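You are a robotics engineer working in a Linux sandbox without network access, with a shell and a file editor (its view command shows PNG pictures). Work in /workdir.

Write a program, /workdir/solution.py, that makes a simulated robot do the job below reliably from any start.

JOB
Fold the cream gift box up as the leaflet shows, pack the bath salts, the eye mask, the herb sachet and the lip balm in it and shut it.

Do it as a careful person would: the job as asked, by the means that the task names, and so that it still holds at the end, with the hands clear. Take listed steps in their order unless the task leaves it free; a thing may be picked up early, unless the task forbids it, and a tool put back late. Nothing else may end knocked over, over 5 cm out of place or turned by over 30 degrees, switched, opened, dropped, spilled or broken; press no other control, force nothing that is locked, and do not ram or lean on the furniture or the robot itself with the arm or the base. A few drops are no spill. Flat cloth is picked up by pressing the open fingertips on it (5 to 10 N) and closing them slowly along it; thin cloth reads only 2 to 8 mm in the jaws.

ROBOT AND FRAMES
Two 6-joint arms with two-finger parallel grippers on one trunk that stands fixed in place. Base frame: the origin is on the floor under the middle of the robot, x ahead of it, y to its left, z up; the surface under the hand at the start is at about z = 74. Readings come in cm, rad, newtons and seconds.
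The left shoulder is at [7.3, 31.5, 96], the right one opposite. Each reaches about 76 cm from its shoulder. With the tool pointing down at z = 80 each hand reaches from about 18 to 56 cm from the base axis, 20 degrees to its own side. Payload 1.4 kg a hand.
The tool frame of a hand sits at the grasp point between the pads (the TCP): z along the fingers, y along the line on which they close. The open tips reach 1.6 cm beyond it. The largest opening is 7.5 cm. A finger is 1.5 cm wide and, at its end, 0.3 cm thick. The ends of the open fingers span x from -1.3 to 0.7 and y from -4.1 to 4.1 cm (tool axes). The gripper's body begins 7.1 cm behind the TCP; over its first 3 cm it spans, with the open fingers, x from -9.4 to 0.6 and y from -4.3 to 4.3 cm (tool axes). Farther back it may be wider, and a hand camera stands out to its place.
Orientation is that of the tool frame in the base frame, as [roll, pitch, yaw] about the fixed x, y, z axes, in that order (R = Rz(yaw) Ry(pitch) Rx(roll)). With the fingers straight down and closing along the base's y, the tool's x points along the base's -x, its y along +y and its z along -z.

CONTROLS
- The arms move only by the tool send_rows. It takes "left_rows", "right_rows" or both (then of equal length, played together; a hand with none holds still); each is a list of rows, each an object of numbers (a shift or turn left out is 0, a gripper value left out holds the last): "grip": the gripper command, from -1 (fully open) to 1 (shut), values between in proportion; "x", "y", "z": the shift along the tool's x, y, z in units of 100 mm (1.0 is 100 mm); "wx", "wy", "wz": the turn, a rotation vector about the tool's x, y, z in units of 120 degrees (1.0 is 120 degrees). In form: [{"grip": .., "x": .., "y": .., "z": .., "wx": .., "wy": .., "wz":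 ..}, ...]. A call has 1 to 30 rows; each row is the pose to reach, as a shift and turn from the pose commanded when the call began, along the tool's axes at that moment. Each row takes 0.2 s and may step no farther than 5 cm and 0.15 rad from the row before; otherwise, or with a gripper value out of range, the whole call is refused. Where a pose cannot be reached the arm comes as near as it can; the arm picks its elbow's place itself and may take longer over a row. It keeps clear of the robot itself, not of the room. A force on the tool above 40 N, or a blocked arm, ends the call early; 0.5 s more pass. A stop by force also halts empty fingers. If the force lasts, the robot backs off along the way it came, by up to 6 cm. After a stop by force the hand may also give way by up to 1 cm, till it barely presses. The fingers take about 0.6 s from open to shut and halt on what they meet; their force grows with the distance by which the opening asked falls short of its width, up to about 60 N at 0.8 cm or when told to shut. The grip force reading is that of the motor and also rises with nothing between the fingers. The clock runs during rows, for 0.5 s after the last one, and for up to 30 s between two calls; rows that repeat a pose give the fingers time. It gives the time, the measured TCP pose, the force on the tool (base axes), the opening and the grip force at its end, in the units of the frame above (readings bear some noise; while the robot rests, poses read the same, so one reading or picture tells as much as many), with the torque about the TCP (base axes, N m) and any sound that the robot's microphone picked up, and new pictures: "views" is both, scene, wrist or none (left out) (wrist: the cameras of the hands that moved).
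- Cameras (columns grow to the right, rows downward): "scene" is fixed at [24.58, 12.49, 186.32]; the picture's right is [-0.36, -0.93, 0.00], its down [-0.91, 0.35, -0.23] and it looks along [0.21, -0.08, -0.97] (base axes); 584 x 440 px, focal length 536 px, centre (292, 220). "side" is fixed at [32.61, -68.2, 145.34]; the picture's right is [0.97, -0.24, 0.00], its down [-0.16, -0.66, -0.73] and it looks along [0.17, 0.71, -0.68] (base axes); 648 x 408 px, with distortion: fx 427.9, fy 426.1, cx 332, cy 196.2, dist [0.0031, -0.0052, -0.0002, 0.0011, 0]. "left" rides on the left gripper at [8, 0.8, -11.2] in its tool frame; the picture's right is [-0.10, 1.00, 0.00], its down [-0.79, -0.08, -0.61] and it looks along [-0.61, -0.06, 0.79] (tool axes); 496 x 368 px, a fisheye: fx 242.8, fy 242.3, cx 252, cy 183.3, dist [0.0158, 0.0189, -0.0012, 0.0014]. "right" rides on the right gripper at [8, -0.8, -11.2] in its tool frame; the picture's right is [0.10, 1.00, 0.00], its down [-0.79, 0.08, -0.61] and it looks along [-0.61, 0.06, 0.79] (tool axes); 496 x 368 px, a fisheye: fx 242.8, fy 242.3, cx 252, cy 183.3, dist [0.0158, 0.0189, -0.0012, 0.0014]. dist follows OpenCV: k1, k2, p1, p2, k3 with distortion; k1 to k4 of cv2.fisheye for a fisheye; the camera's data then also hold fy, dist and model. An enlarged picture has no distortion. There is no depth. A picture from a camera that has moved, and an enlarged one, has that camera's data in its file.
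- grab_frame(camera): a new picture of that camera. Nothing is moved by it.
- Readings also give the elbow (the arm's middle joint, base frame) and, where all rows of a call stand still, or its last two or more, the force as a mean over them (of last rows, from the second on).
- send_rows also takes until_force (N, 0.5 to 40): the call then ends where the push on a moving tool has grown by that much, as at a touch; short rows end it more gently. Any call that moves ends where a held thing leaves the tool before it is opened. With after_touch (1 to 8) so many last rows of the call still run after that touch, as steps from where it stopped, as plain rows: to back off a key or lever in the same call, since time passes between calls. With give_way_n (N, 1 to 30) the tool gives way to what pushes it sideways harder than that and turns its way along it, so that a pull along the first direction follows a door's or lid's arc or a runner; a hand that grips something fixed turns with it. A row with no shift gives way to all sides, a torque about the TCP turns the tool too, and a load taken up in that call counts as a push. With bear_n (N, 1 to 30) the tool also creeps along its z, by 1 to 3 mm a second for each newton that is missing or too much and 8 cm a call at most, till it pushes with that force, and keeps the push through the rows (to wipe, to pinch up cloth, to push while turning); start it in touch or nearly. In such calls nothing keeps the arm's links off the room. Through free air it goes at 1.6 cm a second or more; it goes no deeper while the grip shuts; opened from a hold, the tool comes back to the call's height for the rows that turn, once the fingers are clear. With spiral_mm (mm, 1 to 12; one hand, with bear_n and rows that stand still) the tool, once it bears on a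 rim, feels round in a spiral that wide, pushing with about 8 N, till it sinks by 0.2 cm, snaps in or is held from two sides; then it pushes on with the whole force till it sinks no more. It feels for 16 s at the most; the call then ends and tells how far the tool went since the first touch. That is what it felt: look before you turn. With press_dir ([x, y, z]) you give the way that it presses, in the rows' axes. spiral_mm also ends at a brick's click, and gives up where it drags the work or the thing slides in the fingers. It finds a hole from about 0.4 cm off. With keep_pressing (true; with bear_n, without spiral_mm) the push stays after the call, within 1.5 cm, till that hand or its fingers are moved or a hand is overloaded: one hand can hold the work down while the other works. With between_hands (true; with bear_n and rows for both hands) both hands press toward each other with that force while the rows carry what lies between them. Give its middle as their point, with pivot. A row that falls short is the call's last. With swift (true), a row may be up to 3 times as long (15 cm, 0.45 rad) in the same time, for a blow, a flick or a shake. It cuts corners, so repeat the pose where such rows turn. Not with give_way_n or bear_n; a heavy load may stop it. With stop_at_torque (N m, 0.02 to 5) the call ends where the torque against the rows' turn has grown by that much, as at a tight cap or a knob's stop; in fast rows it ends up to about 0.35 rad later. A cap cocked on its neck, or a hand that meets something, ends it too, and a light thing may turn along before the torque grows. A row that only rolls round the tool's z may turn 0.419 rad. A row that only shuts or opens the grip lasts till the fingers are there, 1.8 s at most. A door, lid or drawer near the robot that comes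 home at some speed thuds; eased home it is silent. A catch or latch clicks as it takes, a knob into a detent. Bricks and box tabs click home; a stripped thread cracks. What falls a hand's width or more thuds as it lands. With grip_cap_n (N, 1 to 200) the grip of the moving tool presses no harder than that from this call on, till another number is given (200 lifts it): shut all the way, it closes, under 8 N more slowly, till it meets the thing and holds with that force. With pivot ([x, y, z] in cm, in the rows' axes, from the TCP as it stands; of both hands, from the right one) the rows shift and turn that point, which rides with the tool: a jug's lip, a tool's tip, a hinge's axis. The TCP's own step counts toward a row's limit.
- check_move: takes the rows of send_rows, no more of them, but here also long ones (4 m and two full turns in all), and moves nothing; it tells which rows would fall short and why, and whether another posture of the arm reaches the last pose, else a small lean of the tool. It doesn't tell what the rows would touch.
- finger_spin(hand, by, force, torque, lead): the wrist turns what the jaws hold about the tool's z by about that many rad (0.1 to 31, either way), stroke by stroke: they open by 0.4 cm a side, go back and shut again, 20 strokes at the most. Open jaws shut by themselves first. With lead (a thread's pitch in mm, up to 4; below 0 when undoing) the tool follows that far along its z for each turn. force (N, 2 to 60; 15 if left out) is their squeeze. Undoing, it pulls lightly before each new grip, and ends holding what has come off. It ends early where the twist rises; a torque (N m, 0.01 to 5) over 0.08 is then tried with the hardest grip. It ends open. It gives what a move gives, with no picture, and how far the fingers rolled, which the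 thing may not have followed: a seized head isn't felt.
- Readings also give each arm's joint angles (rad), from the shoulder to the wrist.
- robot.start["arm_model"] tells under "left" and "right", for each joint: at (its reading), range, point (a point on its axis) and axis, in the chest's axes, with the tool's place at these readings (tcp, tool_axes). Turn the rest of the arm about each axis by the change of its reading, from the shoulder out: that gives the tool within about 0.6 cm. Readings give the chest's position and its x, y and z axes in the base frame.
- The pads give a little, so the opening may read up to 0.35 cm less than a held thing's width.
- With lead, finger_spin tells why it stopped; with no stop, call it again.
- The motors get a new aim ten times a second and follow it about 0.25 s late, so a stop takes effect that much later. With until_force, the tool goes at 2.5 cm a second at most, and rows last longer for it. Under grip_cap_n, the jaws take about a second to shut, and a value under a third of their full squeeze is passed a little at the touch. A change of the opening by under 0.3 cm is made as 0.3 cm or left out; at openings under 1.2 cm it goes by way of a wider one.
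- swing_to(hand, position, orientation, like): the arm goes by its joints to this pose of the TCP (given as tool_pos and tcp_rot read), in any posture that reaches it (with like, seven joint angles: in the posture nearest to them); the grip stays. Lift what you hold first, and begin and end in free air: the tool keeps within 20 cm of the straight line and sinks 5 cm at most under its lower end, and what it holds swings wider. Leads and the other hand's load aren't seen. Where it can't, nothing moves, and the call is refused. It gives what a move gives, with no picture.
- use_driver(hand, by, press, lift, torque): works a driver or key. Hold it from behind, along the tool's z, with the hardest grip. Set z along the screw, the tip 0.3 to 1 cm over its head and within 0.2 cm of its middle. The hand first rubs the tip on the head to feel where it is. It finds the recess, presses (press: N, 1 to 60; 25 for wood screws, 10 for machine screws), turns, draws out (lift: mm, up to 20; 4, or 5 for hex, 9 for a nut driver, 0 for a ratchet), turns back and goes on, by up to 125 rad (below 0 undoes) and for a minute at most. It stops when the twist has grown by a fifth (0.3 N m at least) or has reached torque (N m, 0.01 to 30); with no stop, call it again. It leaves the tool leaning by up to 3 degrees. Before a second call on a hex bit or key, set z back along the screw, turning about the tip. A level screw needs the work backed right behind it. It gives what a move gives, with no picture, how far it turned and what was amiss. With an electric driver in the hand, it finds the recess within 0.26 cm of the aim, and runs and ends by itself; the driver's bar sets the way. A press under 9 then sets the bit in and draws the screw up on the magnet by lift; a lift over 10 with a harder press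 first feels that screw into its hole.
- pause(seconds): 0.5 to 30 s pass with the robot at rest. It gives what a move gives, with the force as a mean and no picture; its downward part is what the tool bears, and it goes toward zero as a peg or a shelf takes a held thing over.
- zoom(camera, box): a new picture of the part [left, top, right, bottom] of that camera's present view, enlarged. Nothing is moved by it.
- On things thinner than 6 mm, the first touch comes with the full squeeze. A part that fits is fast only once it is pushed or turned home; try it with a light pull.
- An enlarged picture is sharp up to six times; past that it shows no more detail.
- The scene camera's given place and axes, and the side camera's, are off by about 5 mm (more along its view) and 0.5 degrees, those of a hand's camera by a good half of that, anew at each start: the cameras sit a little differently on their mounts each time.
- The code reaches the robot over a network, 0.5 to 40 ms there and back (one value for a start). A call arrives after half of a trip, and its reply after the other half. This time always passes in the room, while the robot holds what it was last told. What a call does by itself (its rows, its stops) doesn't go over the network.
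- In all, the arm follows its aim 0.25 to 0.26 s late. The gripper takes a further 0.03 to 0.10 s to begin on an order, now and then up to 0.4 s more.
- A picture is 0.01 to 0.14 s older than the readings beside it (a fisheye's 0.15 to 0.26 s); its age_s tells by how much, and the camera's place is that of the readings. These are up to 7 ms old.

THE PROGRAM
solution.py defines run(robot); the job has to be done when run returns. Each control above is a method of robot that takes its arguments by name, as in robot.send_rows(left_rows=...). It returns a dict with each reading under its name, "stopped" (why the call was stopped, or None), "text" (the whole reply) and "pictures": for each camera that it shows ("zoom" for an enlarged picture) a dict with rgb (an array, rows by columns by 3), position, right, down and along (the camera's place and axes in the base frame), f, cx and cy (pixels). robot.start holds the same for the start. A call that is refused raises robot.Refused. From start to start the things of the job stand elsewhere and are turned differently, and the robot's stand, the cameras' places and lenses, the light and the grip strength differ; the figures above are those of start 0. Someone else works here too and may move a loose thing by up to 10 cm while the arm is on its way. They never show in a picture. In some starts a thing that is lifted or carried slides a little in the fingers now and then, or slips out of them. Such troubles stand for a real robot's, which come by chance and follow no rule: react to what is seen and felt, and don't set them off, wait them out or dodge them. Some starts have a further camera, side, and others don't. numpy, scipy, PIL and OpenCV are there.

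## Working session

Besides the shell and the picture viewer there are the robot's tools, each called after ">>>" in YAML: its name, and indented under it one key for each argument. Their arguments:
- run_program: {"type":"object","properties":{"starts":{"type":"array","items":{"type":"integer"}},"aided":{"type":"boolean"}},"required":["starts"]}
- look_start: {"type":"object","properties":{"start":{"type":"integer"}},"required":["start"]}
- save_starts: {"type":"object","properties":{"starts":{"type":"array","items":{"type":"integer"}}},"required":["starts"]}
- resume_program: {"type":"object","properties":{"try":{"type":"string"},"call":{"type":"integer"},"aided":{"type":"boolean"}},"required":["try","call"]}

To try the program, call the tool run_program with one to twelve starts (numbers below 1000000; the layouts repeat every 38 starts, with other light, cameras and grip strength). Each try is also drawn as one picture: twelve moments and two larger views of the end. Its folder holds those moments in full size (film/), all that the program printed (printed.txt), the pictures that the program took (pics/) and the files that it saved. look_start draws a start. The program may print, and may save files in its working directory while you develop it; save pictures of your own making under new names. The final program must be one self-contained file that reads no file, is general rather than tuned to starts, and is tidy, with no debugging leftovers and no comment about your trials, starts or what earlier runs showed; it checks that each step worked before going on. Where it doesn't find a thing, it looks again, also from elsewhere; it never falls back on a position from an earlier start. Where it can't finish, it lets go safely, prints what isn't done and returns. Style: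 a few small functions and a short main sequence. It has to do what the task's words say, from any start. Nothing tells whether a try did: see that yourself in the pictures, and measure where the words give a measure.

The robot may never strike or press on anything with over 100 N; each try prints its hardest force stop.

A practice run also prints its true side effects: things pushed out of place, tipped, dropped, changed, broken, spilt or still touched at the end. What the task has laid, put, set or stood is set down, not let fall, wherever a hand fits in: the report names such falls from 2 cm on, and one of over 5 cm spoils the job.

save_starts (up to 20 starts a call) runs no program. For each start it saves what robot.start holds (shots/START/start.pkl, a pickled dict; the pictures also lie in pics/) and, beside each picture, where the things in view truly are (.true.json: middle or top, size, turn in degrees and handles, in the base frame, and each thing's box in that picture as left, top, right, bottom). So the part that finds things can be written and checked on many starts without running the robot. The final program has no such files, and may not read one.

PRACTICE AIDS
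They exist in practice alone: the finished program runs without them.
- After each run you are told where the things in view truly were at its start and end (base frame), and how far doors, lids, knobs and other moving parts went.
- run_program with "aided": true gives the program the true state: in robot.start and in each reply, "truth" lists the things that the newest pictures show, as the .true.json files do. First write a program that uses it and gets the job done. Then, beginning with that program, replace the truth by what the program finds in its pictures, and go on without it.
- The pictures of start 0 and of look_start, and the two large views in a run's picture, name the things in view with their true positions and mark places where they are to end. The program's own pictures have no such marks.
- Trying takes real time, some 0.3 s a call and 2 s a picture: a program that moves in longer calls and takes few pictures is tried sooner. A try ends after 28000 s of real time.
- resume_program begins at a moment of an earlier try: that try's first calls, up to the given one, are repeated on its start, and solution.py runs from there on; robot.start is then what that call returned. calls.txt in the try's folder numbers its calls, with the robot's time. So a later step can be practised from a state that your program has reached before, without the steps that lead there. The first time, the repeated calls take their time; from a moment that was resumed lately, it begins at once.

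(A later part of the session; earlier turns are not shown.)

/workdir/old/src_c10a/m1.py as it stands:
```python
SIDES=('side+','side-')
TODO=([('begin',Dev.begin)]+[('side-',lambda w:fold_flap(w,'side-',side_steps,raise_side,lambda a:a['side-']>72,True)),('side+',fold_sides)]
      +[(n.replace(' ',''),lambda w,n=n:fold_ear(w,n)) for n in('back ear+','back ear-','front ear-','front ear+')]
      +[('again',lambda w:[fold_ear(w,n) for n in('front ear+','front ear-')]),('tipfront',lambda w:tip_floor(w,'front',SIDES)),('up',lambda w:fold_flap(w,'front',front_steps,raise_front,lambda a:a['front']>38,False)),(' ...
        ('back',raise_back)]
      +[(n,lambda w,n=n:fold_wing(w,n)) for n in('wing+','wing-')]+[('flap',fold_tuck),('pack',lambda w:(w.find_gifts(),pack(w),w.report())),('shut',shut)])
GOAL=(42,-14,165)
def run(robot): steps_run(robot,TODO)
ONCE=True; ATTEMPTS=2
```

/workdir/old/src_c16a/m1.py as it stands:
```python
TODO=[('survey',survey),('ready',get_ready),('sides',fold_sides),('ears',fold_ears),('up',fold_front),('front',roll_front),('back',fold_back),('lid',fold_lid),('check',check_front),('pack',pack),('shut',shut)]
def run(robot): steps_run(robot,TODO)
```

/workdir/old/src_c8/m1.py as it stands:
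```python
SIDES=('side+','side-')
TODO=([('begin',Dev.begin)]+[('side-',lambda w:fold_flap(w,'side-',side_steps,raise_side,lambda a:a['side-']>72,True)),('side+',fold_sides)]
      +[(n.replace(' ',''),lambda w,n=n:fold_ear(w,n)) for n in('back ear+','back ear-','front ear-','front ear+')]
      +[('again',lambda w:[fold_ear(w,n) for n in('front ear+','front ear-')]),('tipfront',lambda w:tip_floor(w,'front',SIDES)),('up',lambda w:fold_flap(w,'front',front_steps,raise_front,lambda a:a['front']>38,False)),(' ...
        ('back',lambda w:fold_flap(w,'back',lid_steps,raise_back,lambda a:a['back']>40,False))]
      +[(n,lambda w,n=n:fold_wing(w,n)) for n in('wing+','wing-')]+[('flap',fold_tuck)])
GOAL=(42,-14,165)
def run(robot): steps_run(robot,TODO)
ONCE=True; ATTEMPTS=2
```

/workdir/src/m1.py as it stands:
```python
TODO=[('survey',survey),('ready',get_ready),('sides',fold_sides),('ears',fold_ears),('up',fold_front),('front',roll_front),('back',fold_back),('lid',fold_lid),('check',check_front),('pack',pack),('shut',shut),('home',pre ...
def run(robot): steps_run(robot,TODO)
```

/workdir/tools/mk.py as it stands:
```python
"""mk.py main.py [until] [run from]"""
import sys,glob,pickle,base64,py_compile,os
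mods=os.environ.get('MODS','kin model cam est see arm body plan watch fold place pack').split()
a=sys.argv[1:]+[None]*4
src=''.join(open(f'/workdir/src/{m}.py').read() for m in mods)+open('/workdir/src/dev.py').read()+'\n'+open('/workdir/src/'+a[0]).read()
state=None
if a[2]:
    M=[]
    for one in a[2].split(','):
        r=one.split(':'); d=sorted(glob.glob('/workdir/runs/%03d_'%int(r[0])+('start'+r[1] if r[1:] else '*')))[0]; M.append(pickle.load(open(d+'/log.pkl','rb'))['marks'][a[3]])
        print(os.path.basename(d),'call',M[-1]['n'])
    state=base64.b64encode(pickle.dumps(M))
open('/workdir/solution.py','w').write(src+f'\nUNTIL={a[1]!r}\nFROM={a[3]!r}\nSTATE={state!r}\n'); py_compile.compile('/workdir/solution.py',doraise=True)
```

```bash
cd /workdir && cat src/arm.py src/watch.py
```

```text
# ---------------------------------------------------------------- moving the soft arms

STIFFNESS = np.array([80.0, 80.0, 80.0, 20.0, 10.0, 10.0]) * 100      # N cm for a radian
FLEX = 0.08                                                           # unread give, as a share of the read one
DRAG_UP = np.array([5.0, 13.0, 12.0, 10.0, 9.0, 7.0]) / 1000          # how far a moving joint trails its aim
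DRAG_DOWN = np.array([5.0, 20.0, 12.0, 12.0, 9.0, 7.0]) / 1000
OPEN = 7.5
FULL_SQUEEZE = 200


class Trouble(Exception):
    pass


def in_short_steps(last, steps):
    """The same aims and openings, with more in between where a row would be too long."""
    short = []
    for aim, width in steps:
        far, angle = apart(last, aim)
        n = int(max(far / 4.6, angle / 0.145)) + 1
        short, last = short + [(between(last, aim, k / n), width) for k in range(1, n + 1)], aim
    return short


class Arm:
    """Moves a hand through true poses, allowing for its joints' offsets, friction and softness."""

    def __init__(self, robot, hand, belief):
        self.robot, self.hand, self.belief, self.partner, self.clicks = robot, hand, belief, None, 0
        self.read(robot.start)
        self.rest(self.read_pose)

    def read(self, reply):
        R = Rotation.from_euler("xyz", reply[self.hand + "_tcp_rot"]).as_matrix()
        self.read_pose = rigid(R, reply[self.hand + "_tool_pos"] + TIP * R[:, 2])
        self.width, self.force = reply[self.hand + "_width"], np.array(reply[self.hand + "_force"])
        self.clicks += reply.get("heard", "").count("click")

    def rest(self, aim):
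        """Starts afresh from where the hand is."""
        self.aim, self.lead, self.push = aim, np.zeros(6), np.zeros(6)
        self.wanted = self.q

    def relax(self):
        """After a call that ended early the robot's aim isn't known; this sets it to where the hand is."""
        self.rest(self.read_pose)
        R = self.aim[:3, :3]
        with suppress(self.robot.Refused):
            self.read(self.robot.swing_to(hand=self.hand, position=(self.aim[:3, 3] - TIP * R[:, 2]).tolist(),
                                          orientation=Rotation.from_matrix(R).as_euler("xyz").tolist()))

    def resume(self, reply):
        """A stop of the other arm has taken this one's push off, too."""
        self.read(reply)
        aim, self.aim = self.aim, self.read_pose
        if np.any(self.push):
            self.play([(between(self.aim, aim, part), None) for part in (0.4, 0.7, 1.0)])
        else:
            self.rest(self.aim)

    @property
    def q(self):
        q = joints_for(self.hand, self.read_pose)
        return q - FLEX * (joints_for(self.hand, self.aim) - q - self.lead)

    def true_pose(self, q):
        return forward(self.hand, q + self.belief[self.hand])[0]

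    @property
    def pose(self):
        return self.true_pose(self.q)

    @property
    def goal(self):
        return self.true_pose(self.wanted)

    @property
    def lack(self):
        return self.goal[:3, 3] - self.pose[:3, 3]

    def joints(self, pose):
        return joints_for(self.hand, pose) - self.belief[self.hand]

    def line(self, *poses, pace=2.5):
        """Joint readings along straight lines through the poses, pace cm a row."""
        path, start = [], self.goal
        for pose in poses:
            far, angle = apart(start, pose)
            n = int(max(far / pace, angle / min(0.11, 0.07 * pace))) + 1
            path += [self.joints(between(start, pose, k / n)) for k in range(1, n + 1)]
            start = pose
        return path

    def script(self, path, push=(0, 0, 0), width=None, hold=0):
        """Aims and openings that play a path while the push on the fingertips (N) goes over to the one given."""
        if np.any((path < JOINT_LOW - 0.03) | (path > JOINT_HIGH + 0.03)):
            raise Trouble(f"the {self.hand} arm can't reach that far")
        aims, pushes = [], np.linspace(self.push, np.pad(push, (0, 6 - len(push))), len(path) + 1)[1:]
        for q, force in zip(path, pushes):
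            self.lead = np.clip(self.lead + 6 * (q - self.wanted), np.minimum(self.lead, -DRAG_DOWN),
                                np.maximum(self.lead, DRAG_UP))
            self.wanted, self.push = q, force
            q = q + self.lead + force @ jacobian(self.hand, q) * (1 + FLEX) / STIFFNESS
            aims.append(forward(self.hand, np.clip(q, JOINT_LOW + 0.01, JOINT_HIGH - 0.01))[0])
        widths = [None] * len(aims) if width is None else np.linspace(*np.resize(width, 2), len(aims) + 1)[1:]
        steps = list(zip(aims, widths))
        return steps + steps[-1:] * hold

    def row(self, aim, width):
        to_tcp = rigid(np.eye(3), -TIP * UP)
        step = inverse(self.aim @ to_tcp) @ aim @ to_tcp
        numbers = [*step[:3, 3] / 10, *np.degrees(rotvec(step[:3, :3])) / 120]
        row = dict(zip(("x", "y", "z", "wx", "wy", "wz"), map(float, numbers)))
        return row if width is None else {**row, "grip": float(1 - 2 * width / OPEN)}

    def play(self, steps, **options):
        """Sends such a script. Where card that slides between the jaws has ended a call, the rest is sent anew."""
        slips = 0
        while steps:
            steps = in_short_steps(self.aim, steps)
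            part, steps = steps[:30], steps[30:]
            reply = self.robot.send_rows(**{self.hand + "_rows": [self.row(*step) for step in part]}, **options)
            self.read(reply)
            why = reply["stopped"] or next((why for key, why in reply.items() if "out of reach" in key), None)
            if reply["stopped"]:
                self.partner.resume(reply)
            if not why:
                self.aim = part[-1][0]
            elif "left the tool" in why and slips < 5:
                done = re.search(r"row (\d+)", why)
                self.aim, steps, slips = self.read_pose, part[int(done[1]) - 1 if done else 0:] + steps, slips + 1
            else:
                missed = np.linalg.norm(self.goal[:3, 3] - self.true_pose(joints_for(self.hand, self.read_pose))[:3, 3])
                self.relax()
                if missed > 1.5:
                    raise Trouble(f"a move was stopped: {why}")
                return

    def follow(self, path, push=(0, 0, 0), width=None, hold=0, squeeze=FULL_SQUEEZE):
        self.play(self.script(path, push, width, hold), **({} if width is None else {"grip_cap_n": squeeze}))

    def move(self, *poses, pace=2.5, **options):
        self.follow(self.line(*poses, pace=pace), **options)

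    def shift(self, by, **options):
        self.move(shifted(self.goal, by), **options)

    def settle(self, within=0.1):
        """In free air: takes up what the hand still lacks of its goal."""
        for _ in range(3):
            if np.linalg.norm(self.lack) < within:
                break
            goal, self.wanted = self.wanted, self.q
            self.lead = np.clip(joints_for(self.hand, self.aim) - self.wanted, -2 * DRAG_DOWN, 2 * DRAG_UP)
            self.follow([goal])

    def grip(self, width, **options):
        self.follow([self.wanted], push=self.push, width=width, **options)

    def press(self, force):
        """Pushes with that force (N) from where the fingertips are."""
        self.wanted, force = self.q, np.pad(force, (0, 6 - len(force)))
        self.lead = np.clip(6 * (force @ jacobian(self.hand, self.wanted)) / STIFFNESS, -DRAG_DOWN, DRAG_UP) * 0.5
        self.follow([self.wanted] * (2 + int(np.linalg.norm(force) / 3)), push=force)


# ---------------------------------------------------------------- keeping track by the cameras

STANCES = (((0, 0, 14), 140, 15, 160, OPEN), ((4, 2, 7), 120, 35, 120, 0), ((-5, 2, 7), 70, 20, 70, 0))


def seen(work, pic, arm=None):
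    blockers = np.vstack([arm_balls(each.hand, each.q + work.belief[each.hand], each.width) for each in work.arms])
    return View(work.belief, pic, arm, blockers, work.tints.get(arm and arm.hand, 0.0), work.edge)


def hand_view(work, arm):
    work.belief.stray(arm.hand)
    return seen(work, work.robot.grab_frame(camera=arm.hand)["pictures"][arm.hand], arm)


def box_view(work):
    """The scene camera's picture, enlarged round the box."""
    pic, points = work.scene, carry(work.belief.box, work.card())
    middle, size = (points.min(0) + points.max(0)) / 2, 2 * np.array([pic["cx"], pic["cy"]])
    part = size * min(1.0, (np.ptp(points, axis=0).max() / 2 + 26) * pic["f"] / np.linalg.norm(middle - pic["position"]) / size[1])
    corner = np.clip(pixels(pic, carry(inverse(camera_pose(pic)), middle)) - part / 2, 0, size - part)
    return seen(work, work.robot.zoom(camera="scene", box=[int(v) for v in (*corner, *(corner + part))])["pictures"]["zoom"])


def locate(work, views):
    """Fits the box to pictures, and searches the first one if it isn't where it was.
    Returns how far it has moved; that is infinite if it isn't found."""
    belief = work.belief
    belief.doubt("box", [0.2, 0.2, 0, 0.015])
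    (x, y, _, yaw), was, before = belief["box"], belief.box, (belief.x.copy(), belief.P.copy())
    shares = [fit_box(view) for view in views]
    if np.mean(shares) < 0.65:
        unmoved, (belief.x, belief.P), near = (shares, belief.x, belief.P), before, np.arange(-12, 13, 2)
        belief.assume("box", find_box(views[0], x + near, y + near, np.degrees(yaw) + np.arange(-30, 31, 10)), [1.0, 1.0, 0.05, 0.06])
        shares = [fit_box(view) for view in views]
        if np.mean(shares) < np.mean(unmoved[0]) + 0.1:
            shares, belief.x, belief.P = unmoved
    return np.dot(apart(was, belief.box), (1, 12)) if shares[0] > 0.3 else np.inf


def aim(work, arm):
    """Corrects where a hand is taken to be beside the box, by a picture from where it stands."""
    if locate(work, [box_view(work), hand_view(work, arm)]) > 2.5:
        raise Trouble("the box has been moved")


def read_box(work, views):
    """Tells whether the box is found. The front wall's top is too narrow to be read."""
    work.belief.doubt("creases", [0.8 * (name != "top") for name in CREASES])
    for name, angle in work.expected.items():
        work.belief.assume(name, angle, 0.2 if name == "top" else 10.0)
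    moved = locate(work, views)
    amiss = {name: work.belief.angles[name] for name, support in zip(CREASES, sum(view.support for view in views)) if support < -10}
    likely = {name: angle for name, angle in {**(amiss if moved < np.inf else {}), **work.expected}.items() if name != "top"}
    if likely:
        read_creases(work.belief, views, likely)
        moved = locate(work, views)
    return moved < np.inf


def look(work, arm=None, away=False):
    """Finds where the box is, and how far the creases that were worked on, or are amiss, have come.
    The arm's camera helps; then that arm may go away, out of the scene camera's view."""
    views = [hand_view(work, arm)] if arm else []
    if away:
        read_box(work, [box_view(work), *views])
        park(work, arm)
    if not read_box(work, [box_view(work), *views]):
        raise Trouble("the box isn't where it was")
    work.expected = {}


def hover(work, arm, spot, towards, tilt, camera, width):
    """Brings a hand over the box, or as near to that as it can come."""
    side = SIDE[arm.hand]
    places = np.linspace(work.belief["box"][:3] + np.multiply(spot, [1, side, 1]), [29, side * 28, TABLE + 15], 13)
    pose, _ = cheapest([(k / 3, rigid(lean(side * towards, tilt, side * camera), place)) for k, place in enumerate(places)],
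                       lambda pose, _: awkward(work, arm.hand, joints_for(arm.hand, pose), OPEN, work.panels({}))[0])
    travel(work, arm, pose, width)


def inspect(work):
    """A look with both hands out of the way, helped by the camera of the nearer one."""
    withdraw(work)
    if not read_box(work, [box_view(work)]):
        seek_box(work, table_views(work))
    arm = max(work.arms, key=lambda arm: SIDE[arm.hand] * work.belief["box"][1])
    with suppress(Trouble):
        hover(work, arm, *STANCES[0])
        look(work, arm, away=True)


def calibrate(work, arm):
    """Three pictures of the flat blank tell the joints' offsets and the hand camera's place."""
    for stance in STANCES:
        hover(work, arm, *stance)
        work.robot.pause(seconds=0.5)
        view = hand_view(work, arm)
        fit_fingertips(view)
        locate(work, [box_view(work), view])
    park(work, arm)


def table_views(work):
    """Pictures of the table: the scene camera's, then the hands' from one place after another."""
    withdraw(work)
    yield seen(work, work.robot.grab_frame(camera="scene")["pictures"]["scene"])
    for arm, (x, y, camera) in product(work.arms, ((33, 22, 180), (40, 30, 135), (30, 0, 150))):
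        with suppress(Trouble):
            travel(work, arm, rigid(lean(180, 10, SIDE[arm.hand] * camera), [x, SIDE[arm.hand] * y, TABLE + 20]), OPEN)
        yield hand_view(work, arm)


def seek_box(work, views):
    belief = work.belief
    for view in views:
        before = belief.x.copy(), belief.P.copy()
        belief.assume("box", find_box(view, work.edge + np.arange(3, 40, 3), range(-45, 25, 3), range(0, 360, 15)), SPREAD["box"])
        if fit_box(view) > 0.5:
            return
        belief.x, belief.P = before
    raise Trouble("the box isn't to be found")


def seek_gifts(work, names):
    for view in table_views(work):
        found = {name: find_gift(view, name, work.ground) for name in names}
        work.gifts.update({name: place for name, place in found.items() if place is not None})
        names = [name for name in names if found[name] is None]
        if not names:
            return
    raise Trouble(f"the {names[0]} isn't to be found")


def see_gift(work, view, name):
    """Brings a gift's place up to date, and tells how far off it was."""
    was, place = work.gifts[name], find_gift(view, name, work.ground)
    if place is None:
        seek_gifts(work, [name])
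        return np.inf
    work.gifts[name] = np.array([*place[:3], was[3] + (place[3] - was[3] + np.pi / 2) % np.pi - np.pi / 2])
    return np.linalg.norm((work.gifts[name] - was) * [1, 1, 1, 3])


def survey(work):
    """Finds the table's edge and colour, the leaflet and the blank in the pictures from the start."""
    pictures = work.robot.start["pictures"]
    work.scene = pictures["scene"]
    work.edge = table_edge(seen(work, work.scene))
    for arm in (None, *work.arms):
        work.tints[arm and arm.hand] = table_tint(seen(work, pictures[arm.hand if arm else "scene"], arm), work.edge)
    view = seen(work, work.scene)
    work.things = find_leaflet(view, work.edge)
    seek_box(work, chain([view], table_views(work)))


def get_ready(work):
    for arm in work.arms:
        park(work, arm)
    for arm in work.arms:
        calibrate(work, arm)
    seek_gifts(work, list(GIFTS))
    row = np.array(list(work.gifts.values()))[:, :2]
    along = np.linalg.svd(row - row.mean(0))[2][0]
    work.board = placed([*row.mean(0), TABLE, np.arctan2(-along[0], along[1])])
    balls = carry(work.board, plane(np.linspace(-4.5, 4.5, 4), np.linspace(-13, 13, 11), BOARD[2]).reshape(-1, 3))
    work.things = np.vstack([work.things, np.pad(balls, ((0, 0), (0, 1)), constant_values=2.0)])
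```

```bash
cd /workdir && cat src/pack.py
```

```text
# ---------------------------------------------------------------- packing

BERTHS = list(product((-3.7, 3.7), (-2.7, 3.6)))
INSIDE = np.array([[-8.5, -7.05], [8.5, 7.4]])
GIFT_GRIP = 8.0
CARRY_HEIGHT = TABLE + 9.0
GRASPS = [((pitch / 35) ** 2 + (roll / 8) ** 2, (camera, pitch, roll))
          for camera, pitch, roll in product((1, -1), (0, 15, 30, 42, -15), (0, 9, -9))]


def grasp(camera, pitch, roll):
    """The hand's pose in a gift's own frame, with the jaws across its width."""
    R = turn(UP, 90 - 90 * camera) @ turn([1, 0, 0], roll) @ turn([0, 1, 0], pitch) @ frame(-UP, [1, 0, 0])
    return rigid(R, R @ [0.5, 0, 0.5])


def berth_pose(name, berth, way, pitch, roll):
    """A gift in the box; it may be set down on one edge first."""
    R = turn(UP, way) @ turn([1, 0, 0], roll) @ turn([0, 1, 0], pitch)
    return rigid(R, [*berth, CARD + np.abs(R[2]) @ GIFTS[name].size / 2])


def reach_cost(work, arm, pose, width):
    """For fingers that go down among the gifts."""
    if joint_margin(arm.hand, pose) < 0.06:
        return np.inf
    return awkward(work, arm.hand, joints_for(arm.hand, shifted(pose, 3.5 * UP)), width, work.panels({}))[0]


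def plan_packing(work, name, berth):
    """The cost, the arm, its grasp and the gift's pose in the box."""
    width, options = GIFTS[name].size[1], []
    for arm, (cost, option) in product(work.arms, GRASPS):
        cost += reach_cost(work, arm, placed(work.gifts[name]) @ grasp(*option), OPEN)
        options += [(cost + (pitch / 10) ** 2 + (roll / 15) ** 2, (arm, grasp(*option), berth_pose(name, berth, way, pitch, roll)))
                    for way, pitch, roll in product((0, 180), (0, -10, 10), (0, -12, 12)) if cost < UNFIT]

    def cost(option, budget):
        pose = option[2] @ option[1]
        return stroke_cost(work, option[0], [Step(pose, width + 1, {}), Step(shifted(pose, 7 * UP), width + 1, {})], ("floor",))[0]

    best, lowest = cheapest(options, cost)
    return (lowest, *(best or (None,) * 3))


def next_gift(work, names):
    """The plan for the first of these gifts; the berths are shared out so that the others get in, too."""
    free = [berth for berth in BERTHS if berth not in work.packed.values()]
    plans = {pair: plan_packing(work, *pair) for pair in product(names, free)}
    berths = min(permutations(free), key=lambda berths: sum(min(plans[pair][0], 20 + 10 * (pair[0] == names[0])) for pair in zip(names, berths)))
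    return (*plans[names[0], berths[0]], names[0], berths[0])


def grasp_cost(work, place):
    return min(cost + reach_cost(work, arm, placed(place) @ grasp(*option), OPEN) for arm, (cost, option) in product(work.arms, GRASPS))


def plan_fetching(work, name):
    """The cost, where on the board a far gift is best put, the arm and its grasp. That may be by the ends, or askew."""
    def cost(option, budget):
        return max(reach_cost(work, option[0], placed(place) @ option[1], OPEN) for place in (here, there))

    here = work.gifts[name]
    there = min((np.array([*carry(work.board, [0, y, 0])[:2], *here[2:]]) for y in range(-11, 12, 2)),
                key=lambda place: grasp_cost(work, place) + abs(np.linalg.norm(place - here) - 6) / 8)
    options = product(work.arms, (90, 0, 12, -12, 24, -24), (1, -1), (15, 30, 42, 51, 58, 64, -20, -33), (0, 7, -7), (0, 1, -1))
    best, lowest = cheapest([((pitch / 35) ** 2 + (roll / 8) ** 2 + abs(aside) + (skew / 20) ** 2 * (skew < 90),
                              (arm, rigid(turn(UP, skew), [0, 0, 0.1]) @ shifted(grasp(camera, pitch, roll), [aside, 0, 0]), GIFTS[name].size[skew < 90]))
                             for arm, skew, camera, pitch, roll, aside in options], cost)
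    return (lowest, there, *(best or (None,) * 3))


def draw_nearer(work, name):
    cost, there, arm, held, width = plan_fetching(work, name)
    if cost > UNFIT:
        raise Trouble(f"the {name} is out of reach")
    if pick(work, arm, name, held, width):
        lower(arm, placed(there) @ held, 3.5)
        work.gifts[name] = there
        see_gift(work, hand_view(work, arm), name)


def pick(work, arm, name, held, width):
    """Comes over a gift, following it if it has been moved, and takes it up. Tells whether it is in the hand."""
    park(work, arm.partner)
    for _ in range(3):
        if reach_cost(work, arm, placed(work.gifts[name]) @ held, OPEN) > UNFIT:
            return False
        travel(work, arm, shifted(placed(work.gifts[name]) @ held, 3.5 * UP), min(width + 2.6, OPEN))
        if see_gift(work, hand_view(work, arm), name) < 1.5:
            break
    else:
        return False
    pose = placed(work.gifts[name]) @ held
    arm.move(shifted(pose, 2.5 * UP), pace=1.0)
    arm.settle(0.12)
    arm.move(pose, pace=0.6)
    arm.settle(0.25)
    arm.grip(0, hold=4, squeeze=GIFT_GRIP)
    gripped = abs(arm.width - width) < 0.6
    if not gripped:
        arm.grip(OPEN)
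    arm.shift(3.5 * UP, pace=1.2)
    return gripped and abs(arm.width - width) < 0.6


def lower(arm, pose, height):
    """Comes down from that height, sets a gift down, lets go of it and rises again."""
    arm.move(shifted(pose, height * UP), shifted(pose, 3 * UP), pace=1.0)
    arm.settle(0.15)
    arm.move(shifted(pose, 0.8 * UP), pace=0.5)
    arm.settle(0.15)
    arm.move(pose, pace=0.4, push=-1.5 * UP, hold=1)
    arm.press(0 * UP)
    arm.grip(min(arm.width + 1.6, OPEN), hold=1)
    arm.shift(height * UP, pace=1.2)


def put_in(work, arm, name, held, target):
    """Carries a gift into the box, following the box if it has been moved."""
    arm.move(arm.goal @ rigid(np.eye(3), (CARRY_HEIGHT - arm.goal[2, 3]) / arm.goal[2, 2] * UP), pace=1.5)
    for _ in range(3):
        travel(work, arm, at_height(work.belief.box @ target @ held, CARRY_HEIGHT))
        view = hand_view(work, arm)
        if arm.width < GIFTS[name].size[1] - 0.7:
            return
        if locate(work, [box_view(work), view]) < 2:
            return lower(arm, work.belief.box @ target @ find_in_hand(view, name, held), 7.5)
    raise Trouble("the box doesn't stay in its place")


def pack_gift(work, arm, held, target, name):
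    """If the gift can't be taken to the box, it is put back."""
    if pick(work, arm, name, held, GIFTS[name].size[1]):
        try:
            put_in(work, arm, name, held, target)
        except Trouble:
            with suppress(Trouble):
                travel(work, arm, shifted(placed(work.gifts[name]) @ held, 7 * UP))
            lower(arm, placed(work.gifts[name]) @ held, 7.0)
        view = hand_view(work, arm)
        locate(work, [box_view(work), view])
        see_gift(work, view, name)
        if room_beside(work, name) < -0.5:
            seek_gifts(work, [name])


def room_beside(work, name):
    """The least gap between a gift and the box's walls; negative if it isn't within them."""
    corners = carry(inverse(work.belief.box) @ placed(work.gifts[name]), CORNERS * GIFTS[name].size)[:, :2]
    return min((corners - INSIDE[0]).min(), (INSIDE[1] - corners).min())


def pack(work):
    let_go(work)
    for attempt in range(14):
        left = [name for name in GIFTS if name not in work.packed]
        near = [name for name in left if grasp_cost(work, work.gifts[name]) < 2.5]
        if not left:
            return
        if not near:
            draw_nearer(work, min(left, key=lambda name: work.gifts[name][0]))
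            continue
        arm, held, target, name, berth = with_room(work, FOR_PACKING, lambda: next_gift(work, near))
        pack_gift(work, arm, held, target, name)
        if room_beside(work, name) > -0.5:
            work.packed[name] = berth
    raise Trouble("the gifts don't get into the box")


# ---------------------------------------------------------------- shutting

FRONT = ("front", "top", "inner", "front ear+", "front ear-")
BACK = ("back", "lid", "flap", "back ear+", "back ear-")
AJAR, NEARLY_SHUT, SHUT = 68, 82, 95    # the lid's angle while its flap is bent in, once that is behind the front wall, at the end
TUCKED = 113        # bent so far, the flap passes behind the front wall
SPRUNG_OPEN = {"back": 48, "lid": 48, "flap": 62}
LID_DOWN, LID_HOME = 166, 179           # the lid's slope with the flap inside, and once it has snapped home


def rolled(roll, pitch, camera):
    return turn([1, 0, 0], roll) @ turn([0, 1, 0], pitch) @ frame(-UP, [camera, 0, 0])


def lowering_steps(now, spot, pitch, camera):
    """Shut fingers push on the lid close to the hinge: the wings clear the ears only once the back wall is upright.
    A lid that lies too low for that is first raised by its far end."""
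    slope, steps = now["back"] + now["lid"], []
    stops = [(now["back"], now["lid"], min(slope - 120, -25), 2.9, 0)]
    if slope < 56:
        stops = [(now["back"], now["lid"], -56, 13.5, 0), (32, 30, -56, 12, 0.5), (38, 34, -50, 2.2, 2)]
    stops += [(back, max(lid, now["lid"]), roll, 2.9, load) for back, lid, roll, load in ((58, 42, -32, 3.5), (91, 50, -25, 5))
              if back > min(now["back"] + 10, 80)]
    for back, lid, roll, lever, load in stages(*stops, by=4):
        angles = {"back": back, "lid": lid}
        panel = folded(angles)["lid"]
        steps.append(Step(rigid(rolled(roll, pitch, camera), carry(panel, [spot, 12.8 + lever, -0.05])), 0.0, angles, panel[:3, :3], load))
    return [steps[0]._replace(pose=shifted(steps[0].pose, steps[0].axes @ [0, 2, -2])), *steps]


def behind_wall(spot, pitch, camera):
    return rigid(rolled(-28, pitch, camera), [spot, 8.2, 3.7])


def before_wall(spot, pitch, camera):
    return rigid(rolled(32, pitch, camera), [spot, -8.1, 3.3])


def astride(lid, flap, lever, load, spot, pitch, camera):
    """Open jaws over the lid's edge: one fingertip lies on the lid, the other where the tuck flap is at that angle,
    so far from its crease."""
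    panels, square = folded({"back": 87, "lid": lid, "flap": flap}), {"back": 87, "lid": lid, "flap": 90}
    upper, lower = carry(panels["lid"], [spot, 24.2, 0]), carry(panels["flap"], [spot, 27.6 + lever, 0])
    _, y, z = upper - lower
    pose = rigid(rolled(np.degrees(np.arctan2(z, y)), pitch, camera), (upper + lower) / 2)
    return Step(pose, np.hypot(y, z), square, folded(square)["flap"][:3, :3], load)


def choose_tucking(work, arm, steps=(), others=()):
    def cost(option, budget):
        keys = [astride(*row, *option) for row in ((AJAR, 32, 4.2, 0), (NEARLY_SHUT, TUCKED, 2.9, 4), (SHUT, 12, 3.6, 0))]
        keys += [Step(before_wall(*option), 0.0, {}), Step(shifted(keys[0].pose, [0, 2.5, 4.5]), OPEN, {})]
        return stroke_cost(work, arm, keys, ("flap", "lid", *FRONT), others)[0]

    across = steps[0].pose[0, 3] if steps else 0
    return cheapest([((pitch / 22) ** 2 + abs(spot - across) / 3, (spot, pitch, camera))
                     for spot, pitch, camera in product((0, -2, 2), (0, -12, 12, -24, 24), (1, -1))], cost)


def plan_shutting(work):
    """The cost, the arm that raises the lid, its option, and that of the other one."""
    def keys(option):
        steps = lowering_steps(work.belief.angles, *option)
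        return [*steps[:2], *steps[::-3], Step(behind_wall(*option), 0.0, {"back": 87, "lid": AJAR})]

    options = [((pitch / 25) ** 2 + abs(spot) / 5, (spot, pitch, camera)) for spot, pitch, camera in product((0, -2, 2), (0, 12, -12, 24, -24), (1, -1))]
    return share_out(work, options, keys, BACK, choose_tucking)


def swing_lid_over(work, arm, option, stop):
    """The other hand stands before the front wall; the box would slide off otherwise."""
    stand_back(work, arm)
    travel(work, arm.partner, work.belief.box @ shifted(stop, [0, -1.8, 0]), 0)
    aim(work, arm.partner)
    arm.partner.move(work.belief.box @ stop, pace=0.4)
    travel(work, arm, work.belief.box @ lowering_steps(work.belief.angles, *option)[0].pose, 0)
    aim(work, arm)
    work.expected = dict(SPRUNG_OPEN)
    if not sweep(work, arm, lowering_steps(work.belief.angles, *option), stuck=2.0):
        raise Trouble("the lid catches on the walls")


def take_lid_over(work, arm, option, stop):
    """The hand from the front wall comes round onto the lid, and the other one goes behind the back wall."""
    hold = astride(AJAR, 32, 4.2, 0, *option)
    arm.shift(work.turned([0, -3.5, 1]), pace=1.2)
    arm.move(*[work.belief.box @ shifted(hold.pose, [0, *by]) for by in ((-5.5, 0.5), (-3, 6.5), (2.5, 5.5))], pace=1.5)
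    arm.grip(hold.width, hold=1)
    arm.move(*[work.belief.box @ shifted(hold.pose, [0, *by]) for by in ((2.5, 4), (1, 2), (0, 0))], pace=0.6, push=-1.0 * UP)
    work.note(arm, hold, arm.force)
    arm.partner.move(*[work.belief.box @ shifted(stop, [0, *by]) for by in ((0, 4), (2, 2.5), (2, 0))], pace=0.6)
    for name in ("back", "lid"):
        work.belief.assume(name, hold.angles[name], 2.0)
    aim(work, arm)
    arm.partner.move(work.belief.box @ stop, pace=0.4, push=work.turned([0, -1, 0]))


def tuck_in(work, arm, option):
    """The jaws bend the tuck flap in, take it down behind the front wall and let it spring against that.
    Tells whether it went in."""
    rest, deep = work.belief.angles["flap"], TUCKED + 6 * work.caution
    rows = stages((AJAR, rest - 24, 2.9, 0), (AJAR, rest, 2.9, 0), (AJAR, deep - 15, 2.9, 3.8), (AJAR, deep, 2.9, 4), by=13)
    sweep(work, arm, [astride(*row, *option) for row in rows + stages(rows[-1], (NEARLY_SHUT, deep, 2.9, 3.5), by=4)])
    tucked = arm.lack[2] > -1.1
    lid = NEARLY_SHUT if tucked else AJAR
    sweep(work, arm, [astride(lid, *row, *option)._replace(squeeze=-3) for row in ((95, 2.0, 1), (60, 2.0, 0), (25, 3.8, 0))])
    return tucked


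def press_lid(work, arm, option):
    """Presses till the lid has snapped home, and gives its crease time to settle."""
    home = astride(SHUT, 12, 3.6, 0, *option)
    for force in range(6, 27, 4):
        arm.move(work.belief.box @ home.pose, pace=0.5, push=-force * UP, hold=2)
        work.note(arm, home, arm.force)
        if arm.lack[2] > -0.45:
            break
    work.robot.pause(seconds=3 * CREEP)
    arm.press(0 * UP)
    arm.shift(4 * UP, pace=0.7)


def lid_slope(work):
    return work.belief.angles["back"] + work.belief.angles["lid"]


def look_at_lid(work):
    """A lid that hides the gifts is down; any other has sprung open."""
    withdraw(work)
    view = box_view(work)
    cover = view.at(view.cream, carry(work.belief.box, plane(np.arange(-6, 6.1, 0.5), np.arange(-5, 6.1, 0.5), 5.0))).mean()
    print("  cover", cover)
    if cover > 0.7:
        for name, angle in (("back", 88), ("flap", 86)):
            work.belief.assume(name, angle, 0.5)
        work.belief.doubt("box", [1.0, 1.0, 0, 0.04])
        work.expected = {"lid": 93}
    inspect(work)


def shut(work):
    if lid_slope(work) < LID_DOWN:
        arm, raising, tucking = with_room(work, FOR_SHUTTING, partial(plan_shutting, work))
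        swing_lid_over(work, arm, raising, before_wall(*tucking))
        take_lid_over(work, arm.partner, tucking, behind_wall(*raising))
        with suppress(Trouble):
            if tuck_in(work, arm.partner, tucking):
                press_lid(work, arm.partner, tucking)
        look_at_lid(work)
    if lid_slope(work) < LID_DOWN:
        raise Trouble("the tuck flap doesn't get behind the front wall")


def press_home(work):
    if lid_slope(work) < LID_HOME:
        option, cost, arm = min(((*choose_tucking(work, arm), arm) for arm in work.arms), key=lambda plan: plan[1])
        if cost > UNFIT:
            raise Trouble("no hand reaches the lid")
        travel(work, arm, work.belief.box @ astride(AJAR, 25, 3.8, 0, *option).pose, OPEN)
        aim(work, arm)
        press_lid(work, arm, option)
        look_at_lid(work)
    if lid_slope(work) < LID_HOME:
        raise Trouble("the lid doesn't go home")
```

```bash
cd /workdir && python3 tools/mk.py m1.py && wc solution.py
```

```text
  2343  14438 115789 solution.py
```

>>> run_program:
  starts: [381,383,391,396,402,405,406,407,408,409,410,412]
  aided: true

```text
start 381: the program ran to its end; ended at 1644 s after 997 calls; force stops 0; side effects: none; picture: runs/103_start381/film.png
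truly, at the start (base frame, cm): cream gift box middle [46.4, -1.6, 74.1], turned 158.0 degrees; bath salts middle [39.4, 26.1, 76.2], turned -96.0 degrees; cream gift box inside top [46.3, -1.7, 74.3], turned 158.0 degrees; eye mask middle [46.9, 24.5, 76.1], turned -101.0 degrees; herb sachet middle [61.9, 22.1, 76.1], turned -102.0 degrees; lip balm middle [54.5, 23.7, 76.2], turned -95.0 degrees; cream gift box right back ear middle [32.2, -7.0, 74.1], turned to 0.0 degrees (shut 90.0, open 0.0); cream gift box right side middle [36.1, 2.6, 74.1], turned to 0.0 degrees (shut 90.0, open 0.0); cream gift box right lid wing middle [29.4, -16.9, 74.1], turned to 0.0 degrees (shut 90.0, open 0.0); cream gift box back wall middle [42.5, -11.2, 74.1], turned to -0.0 degrees (shut 90.0, open 0.0); cream gift box right front ear middle [40.0, 12.3, 74.1], turned to -0.0 degrees (shut 90.0, open 0.0); cream gift box lid middle [38.8, -20.4, 74.1], turned to 0.0 degrees (shut 90.0, open 0.0); cream gift box front wall middle [50.2, 8.0, 74.1], turned to -0.0 degrees (shut 90.0, open 0.0); cream gift box wall top middle [51.3, 10.6, 74.1], turned to -0.0 degrees (shut 90.0, open 0.0); gift board middle [50.7, 24.3, 74.6], turned -99.0 degrees; cream gift box inner wall middle [52.3, 13.2, 74.1], turned to 0.0 degrees (shut 90.0, open 0.0)
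truly, at the end (base frame, cm): cream gift box middle [37.0, -9.2, 74.1], turned -171.0 degrees; bath salts middle [33.4, -13.3, 75.3], turned 10.0 degrees; cream gift box inside top [37.1, -9.3, 74.3], turned -171.0 degrees; eye mask middle [40.7, -12.1, 75.2], turned -170.0 degrees; herb sachet middle [40.1, -5.7, 75.2], turned -171.0 degrees; lip balm middle [32.7, -7.0, 75.3], turned 9.0 degrees; cream gift box right back ear middle [32.4, -17.6, 76.6], turned to 89.4 degrees (shut 90.0, open 0.0); cream gift box back wall middle [38.3, -17.1, 76.6], turned to 87.6 degrees (shut 90.0, open 0.0); cream gift box right lid wing middle [29.0, -11.0, 76.8], turned to 88.7 degrees (shut 90.0, open 0.0); cream gift box right side middle [28.5, -10.6, 76.6], turned to 89.7 degrees (shut 90.0, open 0.0); cream gift box left back ear middle [44.1, -15.7, 76.6], turned to 89.4 degrees (shut 90.0, open 0.0); gift board middle [50.7, 24.3, 74.6], turned -99.0 degrees; cream gift box lid middle [37.1, -9.9, 78.7], turned to 95.0 degrees (shut 90.0, open 0.0); cream gift box left lid wing middle [45.2, -8.3, 76.8], turned to 88.6 degrees (shut 90.0, open 0.0); cream gift box left side middle [45.6, -7.8, 76.6], turned to 89.7 degrees (shut 90.0, open 0.0); cream gift box right front ear middle [30.1, -2.6, 76.6], turned to 89.6 degrees (shut 90.0, open 0.0)
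truly, parts that move: cream gift box right back ear turns from 90 (shut) to 0 (open) degrees: 0 at the start, -2.5 to 145.4 on the way, 89.4 at the end; cream gift box right side turns from 90 (shut) to 0 (open) degrees: 0 at the start, 0 to 135.6 on the way, 89.7 at the end; cream gift box right lid wing turns from 90 (shut) to 0 (open) degrees: 0 at the start, 0 to 153.7 on the way, 88.7 at the end; cream gift box back wall turns from 90 (shut) to 0 (open) degrees: -0 at the start, -1.7 to 90.5 on the way, 87.6 at the end; cream gift box right front ear turns from 90 (shut) to 0 (open) degrees: -0 at the start, -2.5 to 152.6 on the way, 89.6 at the end; cream gift box lid turns from 90 (shut) to 0 (open) degrees: 0 at the start, -0.4 to 95 on the way, 95 at the end; cream gift box front wall turns from 90 (shut) to 0 (open) degrees: -0 at the start, -2.5 to 91.2 on the way, 89.5 at the end; cream gift box wall top turns from 90 (shut) to 0 (open) degrees: -0 at the start, -7.9 to 80.8 on the way, 80.5 at the end
== survey 0 t=0
== ready 29 t=50
== sides 170 t=273
== ears 283 t=512
== up 337 t=602
== front 482 t=831
== back 550 t=962
== lid 622 t=1112
== check 779 t=1350
== pack 919 t=1525
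== shut 997 t=1644
== home 997 t=1644

start 383: the program ran to its end; ended at 1326 s after 781 calls; force stops 0; side effects: none; picture: runs/103_start383/film.png
truly, at the start (base frame, cm): cream gift box middle [48.0, -33.9, 74.1], turned 162.0 degrees; bath salts middle [39.9, 4.1, 76.2], turned -27.0 degrees; cream gift box inside top [47.9, -34.0, 74.3], turned 162.0 degrees; eye mask middle [44.0, 10.5, 76.1], turned -32.0 degrees; herb sachet middle [51.5, 23.8, 76.1], turned -33.0 degrees; lip balm middle [47.4, 17.3, 76.2], turned -26.0 degrees; cream gift box right front ear middle [40.6, -20.5, 74.1], turned to -0.0 degrees (shut 90.0, open 0.0); cream gift box right side middle [37.4, -30.5, 74.1], turned to 0.0 degrees (shut 90.0, open 0.0); cream gift box inner wall middle [52.8, -18.7, 74.1], turned to 0.0 degrees (shut 90.0, open 0.0); cream gift box wall top middle [52.0, -21.3, 74.1], turned to -0.0 degrees (shut 90.0, open 0.0); cream gift box front wall middle [51.1, -24.0, 74.1], turned to -0.0 degrees (shut 90.0, open 0.0); cream gift box right back ear middle [34.3, -40.3, 74.1], turned to 0.0 degrees (shut 90.0, open 0.0); gift board middle [45.6, 14.0, 74.6], turned -30.0 degrees; cream gift box left front ear middle [61.7, -27.3, 74.1], turned to -0.0 degrees (shut 90.0, open 0.0); cream gift box back wall middle [44.8, -43.8, 74.1], turned to -0.0 degrees (shut 90.0, open 0.0); cream gift box left side middle [58.6, -37.3, 74.1], turned to 0.0 degrees (shut 90.0, open 0.0)
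truly, at the end (base frame, cm): cream gift box middle [40.4, -12.1, 74.1], turned 142.0 degrees; bath salts middle [44.8, -12.3, 75.3], turned -39.0 degrees; cream gift box inside top [40.2, -12.2, 74.3], turned 142.0 degrees; eye mask middle [35.1, -12.6, 75.2], turned -38.0 degrees; herb sachet middle [39.3, -7.5, 75.2], turned -39.0 degrees; lip balm middle [40.6, -17.3, 75.3], turned -38.0 degrees; cream gift box left back ear middle [40.3, -21.7, 76.6], turned to 89.4 degrees (shut 90.0, open 0.0); cream gift box back wall middle [35.4, -18.4, 76.6], turned to 87.6 degrees (shut 90.0, open 0.0); cream gift box right back ear middle [31.0, -14.4, 76.6], turned to 89.4 degrees (shut 90.0, open 0.0); cream gift box lid middle [39.9, -12.7, 78.7], turned to 95.0 degrees (shut 90.0, open 0.0); cream gift box left lid wing middle [46.5, -17.6, 76.8], turned to 89.0 degrees (shut 90.0, open 0.0); cream gift box left side middle [47.1, -17.5, 76.6], turned to 89.7 degrees (shut 90.0, open 0.0); cream gift box right lid wing middle [33.6, -7.4, 76.8], turned to 87.9 degrees (shut 90.0, open 0.0); gift board middle [45.6, 14.0, 74.6], turned -30.0 degrees; cream gift box right side middle [33.6, -6.7, 76.6], turned to 89.7 degrees (shut 90.0, open 0.0); cream gift box wall top middle [45.1, -6.2, 79.1], turned to 77.9 degrees (shut 90.0, open 0.0)
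truly, parts that move: cream gift box right front ear turns from 90 (shut) to 0 (open) degrees: -0 at the start, -3 to 148.6 on the way, 89.6 at the end; cream gift box right side turns from 90 (shut) to 0 (open) degrees: 0 at the start, 0 to 136 on the way, 89.7 at the end; cream gift box inner wall turns from 90 (shut) to 0 (open) degrees: 0 at the start, 0 to 122 on the way, 101.1 at the end; cream gift box wall top turns from 90 (shut) to 0 (open) degrees: -0 at the start, -0.2 to 81.9 on the way, 77.9 at the end; cream gift box front wall turns from 90 (shut) to 0 (open) degrees: -0 at the start, -4.1 to 90.6 on the way, 89.6 at the end; cream gift box right back ear turns from 90 (shut) to 0 (open) degrees: 0 at the start, -3 to 148.7 on the way, 89.4 at the end; cream gift box left front ear turns from 90 (shut) to 0 (open) degrees: -0 at the start, -10.5 to 146.5 on the way, 89.6 at the end; cream gift box back wall turns from 90 (shut) to 0 (open) degrees: -0 at the start, -1.7 to 90.5 on the way, 87.6 at the end
== survey 0 t=0
== ready 29 t=48
== sides 157 t=234
== ears 276 t=484
== up 348 t=612
== front 420 t=726
== back 488 t=850
== lid 588 t=1056
== check 588 t=1056
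== pack 706 t=1212
== shut 781 t=1326
== home 781 t=1326

start 391: the program ran to its end; ended at 1552 s after 903 calls; force stops 1, the hardest at 40 N; side effects: none; picture: runs/103_start391/film.png
truly, at the start (base frame, cm): cream gift box middle [33.0, -10.9, 74.1], turned 165.0 degrees; bath salts middle [34.1, 39.1, 76.2], turned -174.0 degrees; cream gift box inside top [33.0, -11.1, 74.3], turned 165.0 degrees; eye mask middle [34.0, 31.5, 76.1], turned -179.0 degrees; herb sachet middle [34.8, 16.3, 76.1], turned 180.0 degrees; lip balm middle [34.8, 23.9, 76.2], turned -173.0 degrees; cream gift box right front ear middle [25.1, 2.1, 74.1], turned to -0.0 degrees (shut 90.0, open 0.0); cream gift box front wall middle [35.8, -0.9, 74.1], turned to -0.0 degrees (shut 90.0, open 0.0); cream gift box wall top middle [36.5, 1.8, 74.1], turned to -0.0 degrees (shut 90.0, open 0.0); cream gift box right side middle [22.3, -8.0, 74.1], turned to -0.0 degrees (shut 90.0, open 0.0); cream gift box inner wall middle [37.2, 4.4, 74.1], turned to 0.0 degrees (shut 90.0, open 0.0); cream gift box left front ear middle [46.5, -3.7, 74.1], turned to -0.0 degrees (shut 90.0, open 0.0); cream gift box right back ear middle [19.6, -18.0, 74.1], turned to 0.0 degrees (shut 90.0, open 0.0); gift board middle [34.6, 27.7, 74.6], turned -177.0 degrees; cream gift box back wall middle [30.3, -21.0, 74.1], turned to -0.0 degrees (shut 90.0, open 0.0); cream gift box left side middle [43.8, -13.9, 74.1], turned to 0.0 degrees (shut 90.0, open 0.0)
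truly, at the end (base frame, cm): cream gift box middle [44.4, -5.8, 74.1], turned 147.0 degrees; bath salts middle [43.1, -0.9, 75.3], turned 148.0 degrees; cream gift box inside top [44.3, -6.0, 74.3], turned 147.0 degrees; eye mask middle [38.7, -6.7, 75.2], turned 147.0 degrees; herb sachet middle [49.0, -5.6, 75.2], turned 146.0 degrees; lip balm middle [45.3, -10.9, 75.3], turned 146.0 degrees; gift board middle [34.6, 27.7, 74.6], turned -177.0 degrees; cream gift box back wall middle [40.0, -12.5, 76.6], turned to 87.3 degrees (shut 90.0, open 0.0); cream gift box left back ear middle [45.2, -15.4, 76.6], turned to 89.4 degrees (shut 90.0, open 0.0); cream gift box right back ear middle [35.2, -8.9, 76.6], turned to 89.4 degrees (shut 90.0, open 0.0); cream gift box lid middle [44.0, -6.4, 79.2], turned to 91.4 degrees (shut 90.0, open 0.0)
truly, parts that move: cream gift box right front ear turns from 90 (shut) to 0 (open) degrees: -0 at the start, -14.1 to 154.8 on the way, 89.6 at the end; cream gift box front wall turns from 90 (shut) to 0 (open) degrees: -0 at the start, -1.9 to 90.6 on the way, 89.5 at the end; cream gift box wall top turns from 90 (shut) to 0 (open) degrees: -0 at the start, -0.2 to 80.4 on the way, 78.3 at the end; cream gift box right side turns from 90 (shut) to 0 (open) degrees: -0 at the start, -0 to 141.3 on the way, 89.1 at the end; cream gift box inner wall turns from 90 (shut) to 0 (open) degrees: 0 at the start, 0 to 129.5 on the way, 100.7 at the end; cream gift box left front ear turns from 90 (shut) to 0 (open) degrees: -0 at the start, -8.6 to 143.6 on the way, 89.6 at the end; cream gift box right back ear turns from 90 (shut) to 0 (open) degrees: 0 at the start, -14 to 150.9 on the way, 89.4 at the end; cream gift box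 back wall turns from 90 (shut) to 0 (open) degrees: -0 at the start, -1.8 to 90.5 on the way, 87.3 at the end
== survey 0 t=0
== ready 29 t=54
== sides 205 t=323
== ears 294 t=515
== up 493 t=870
== front 551 t=964
== back 618 t=1094
== lid 700 t=1265
== check 700 t=1265
== pack 822 t=1431
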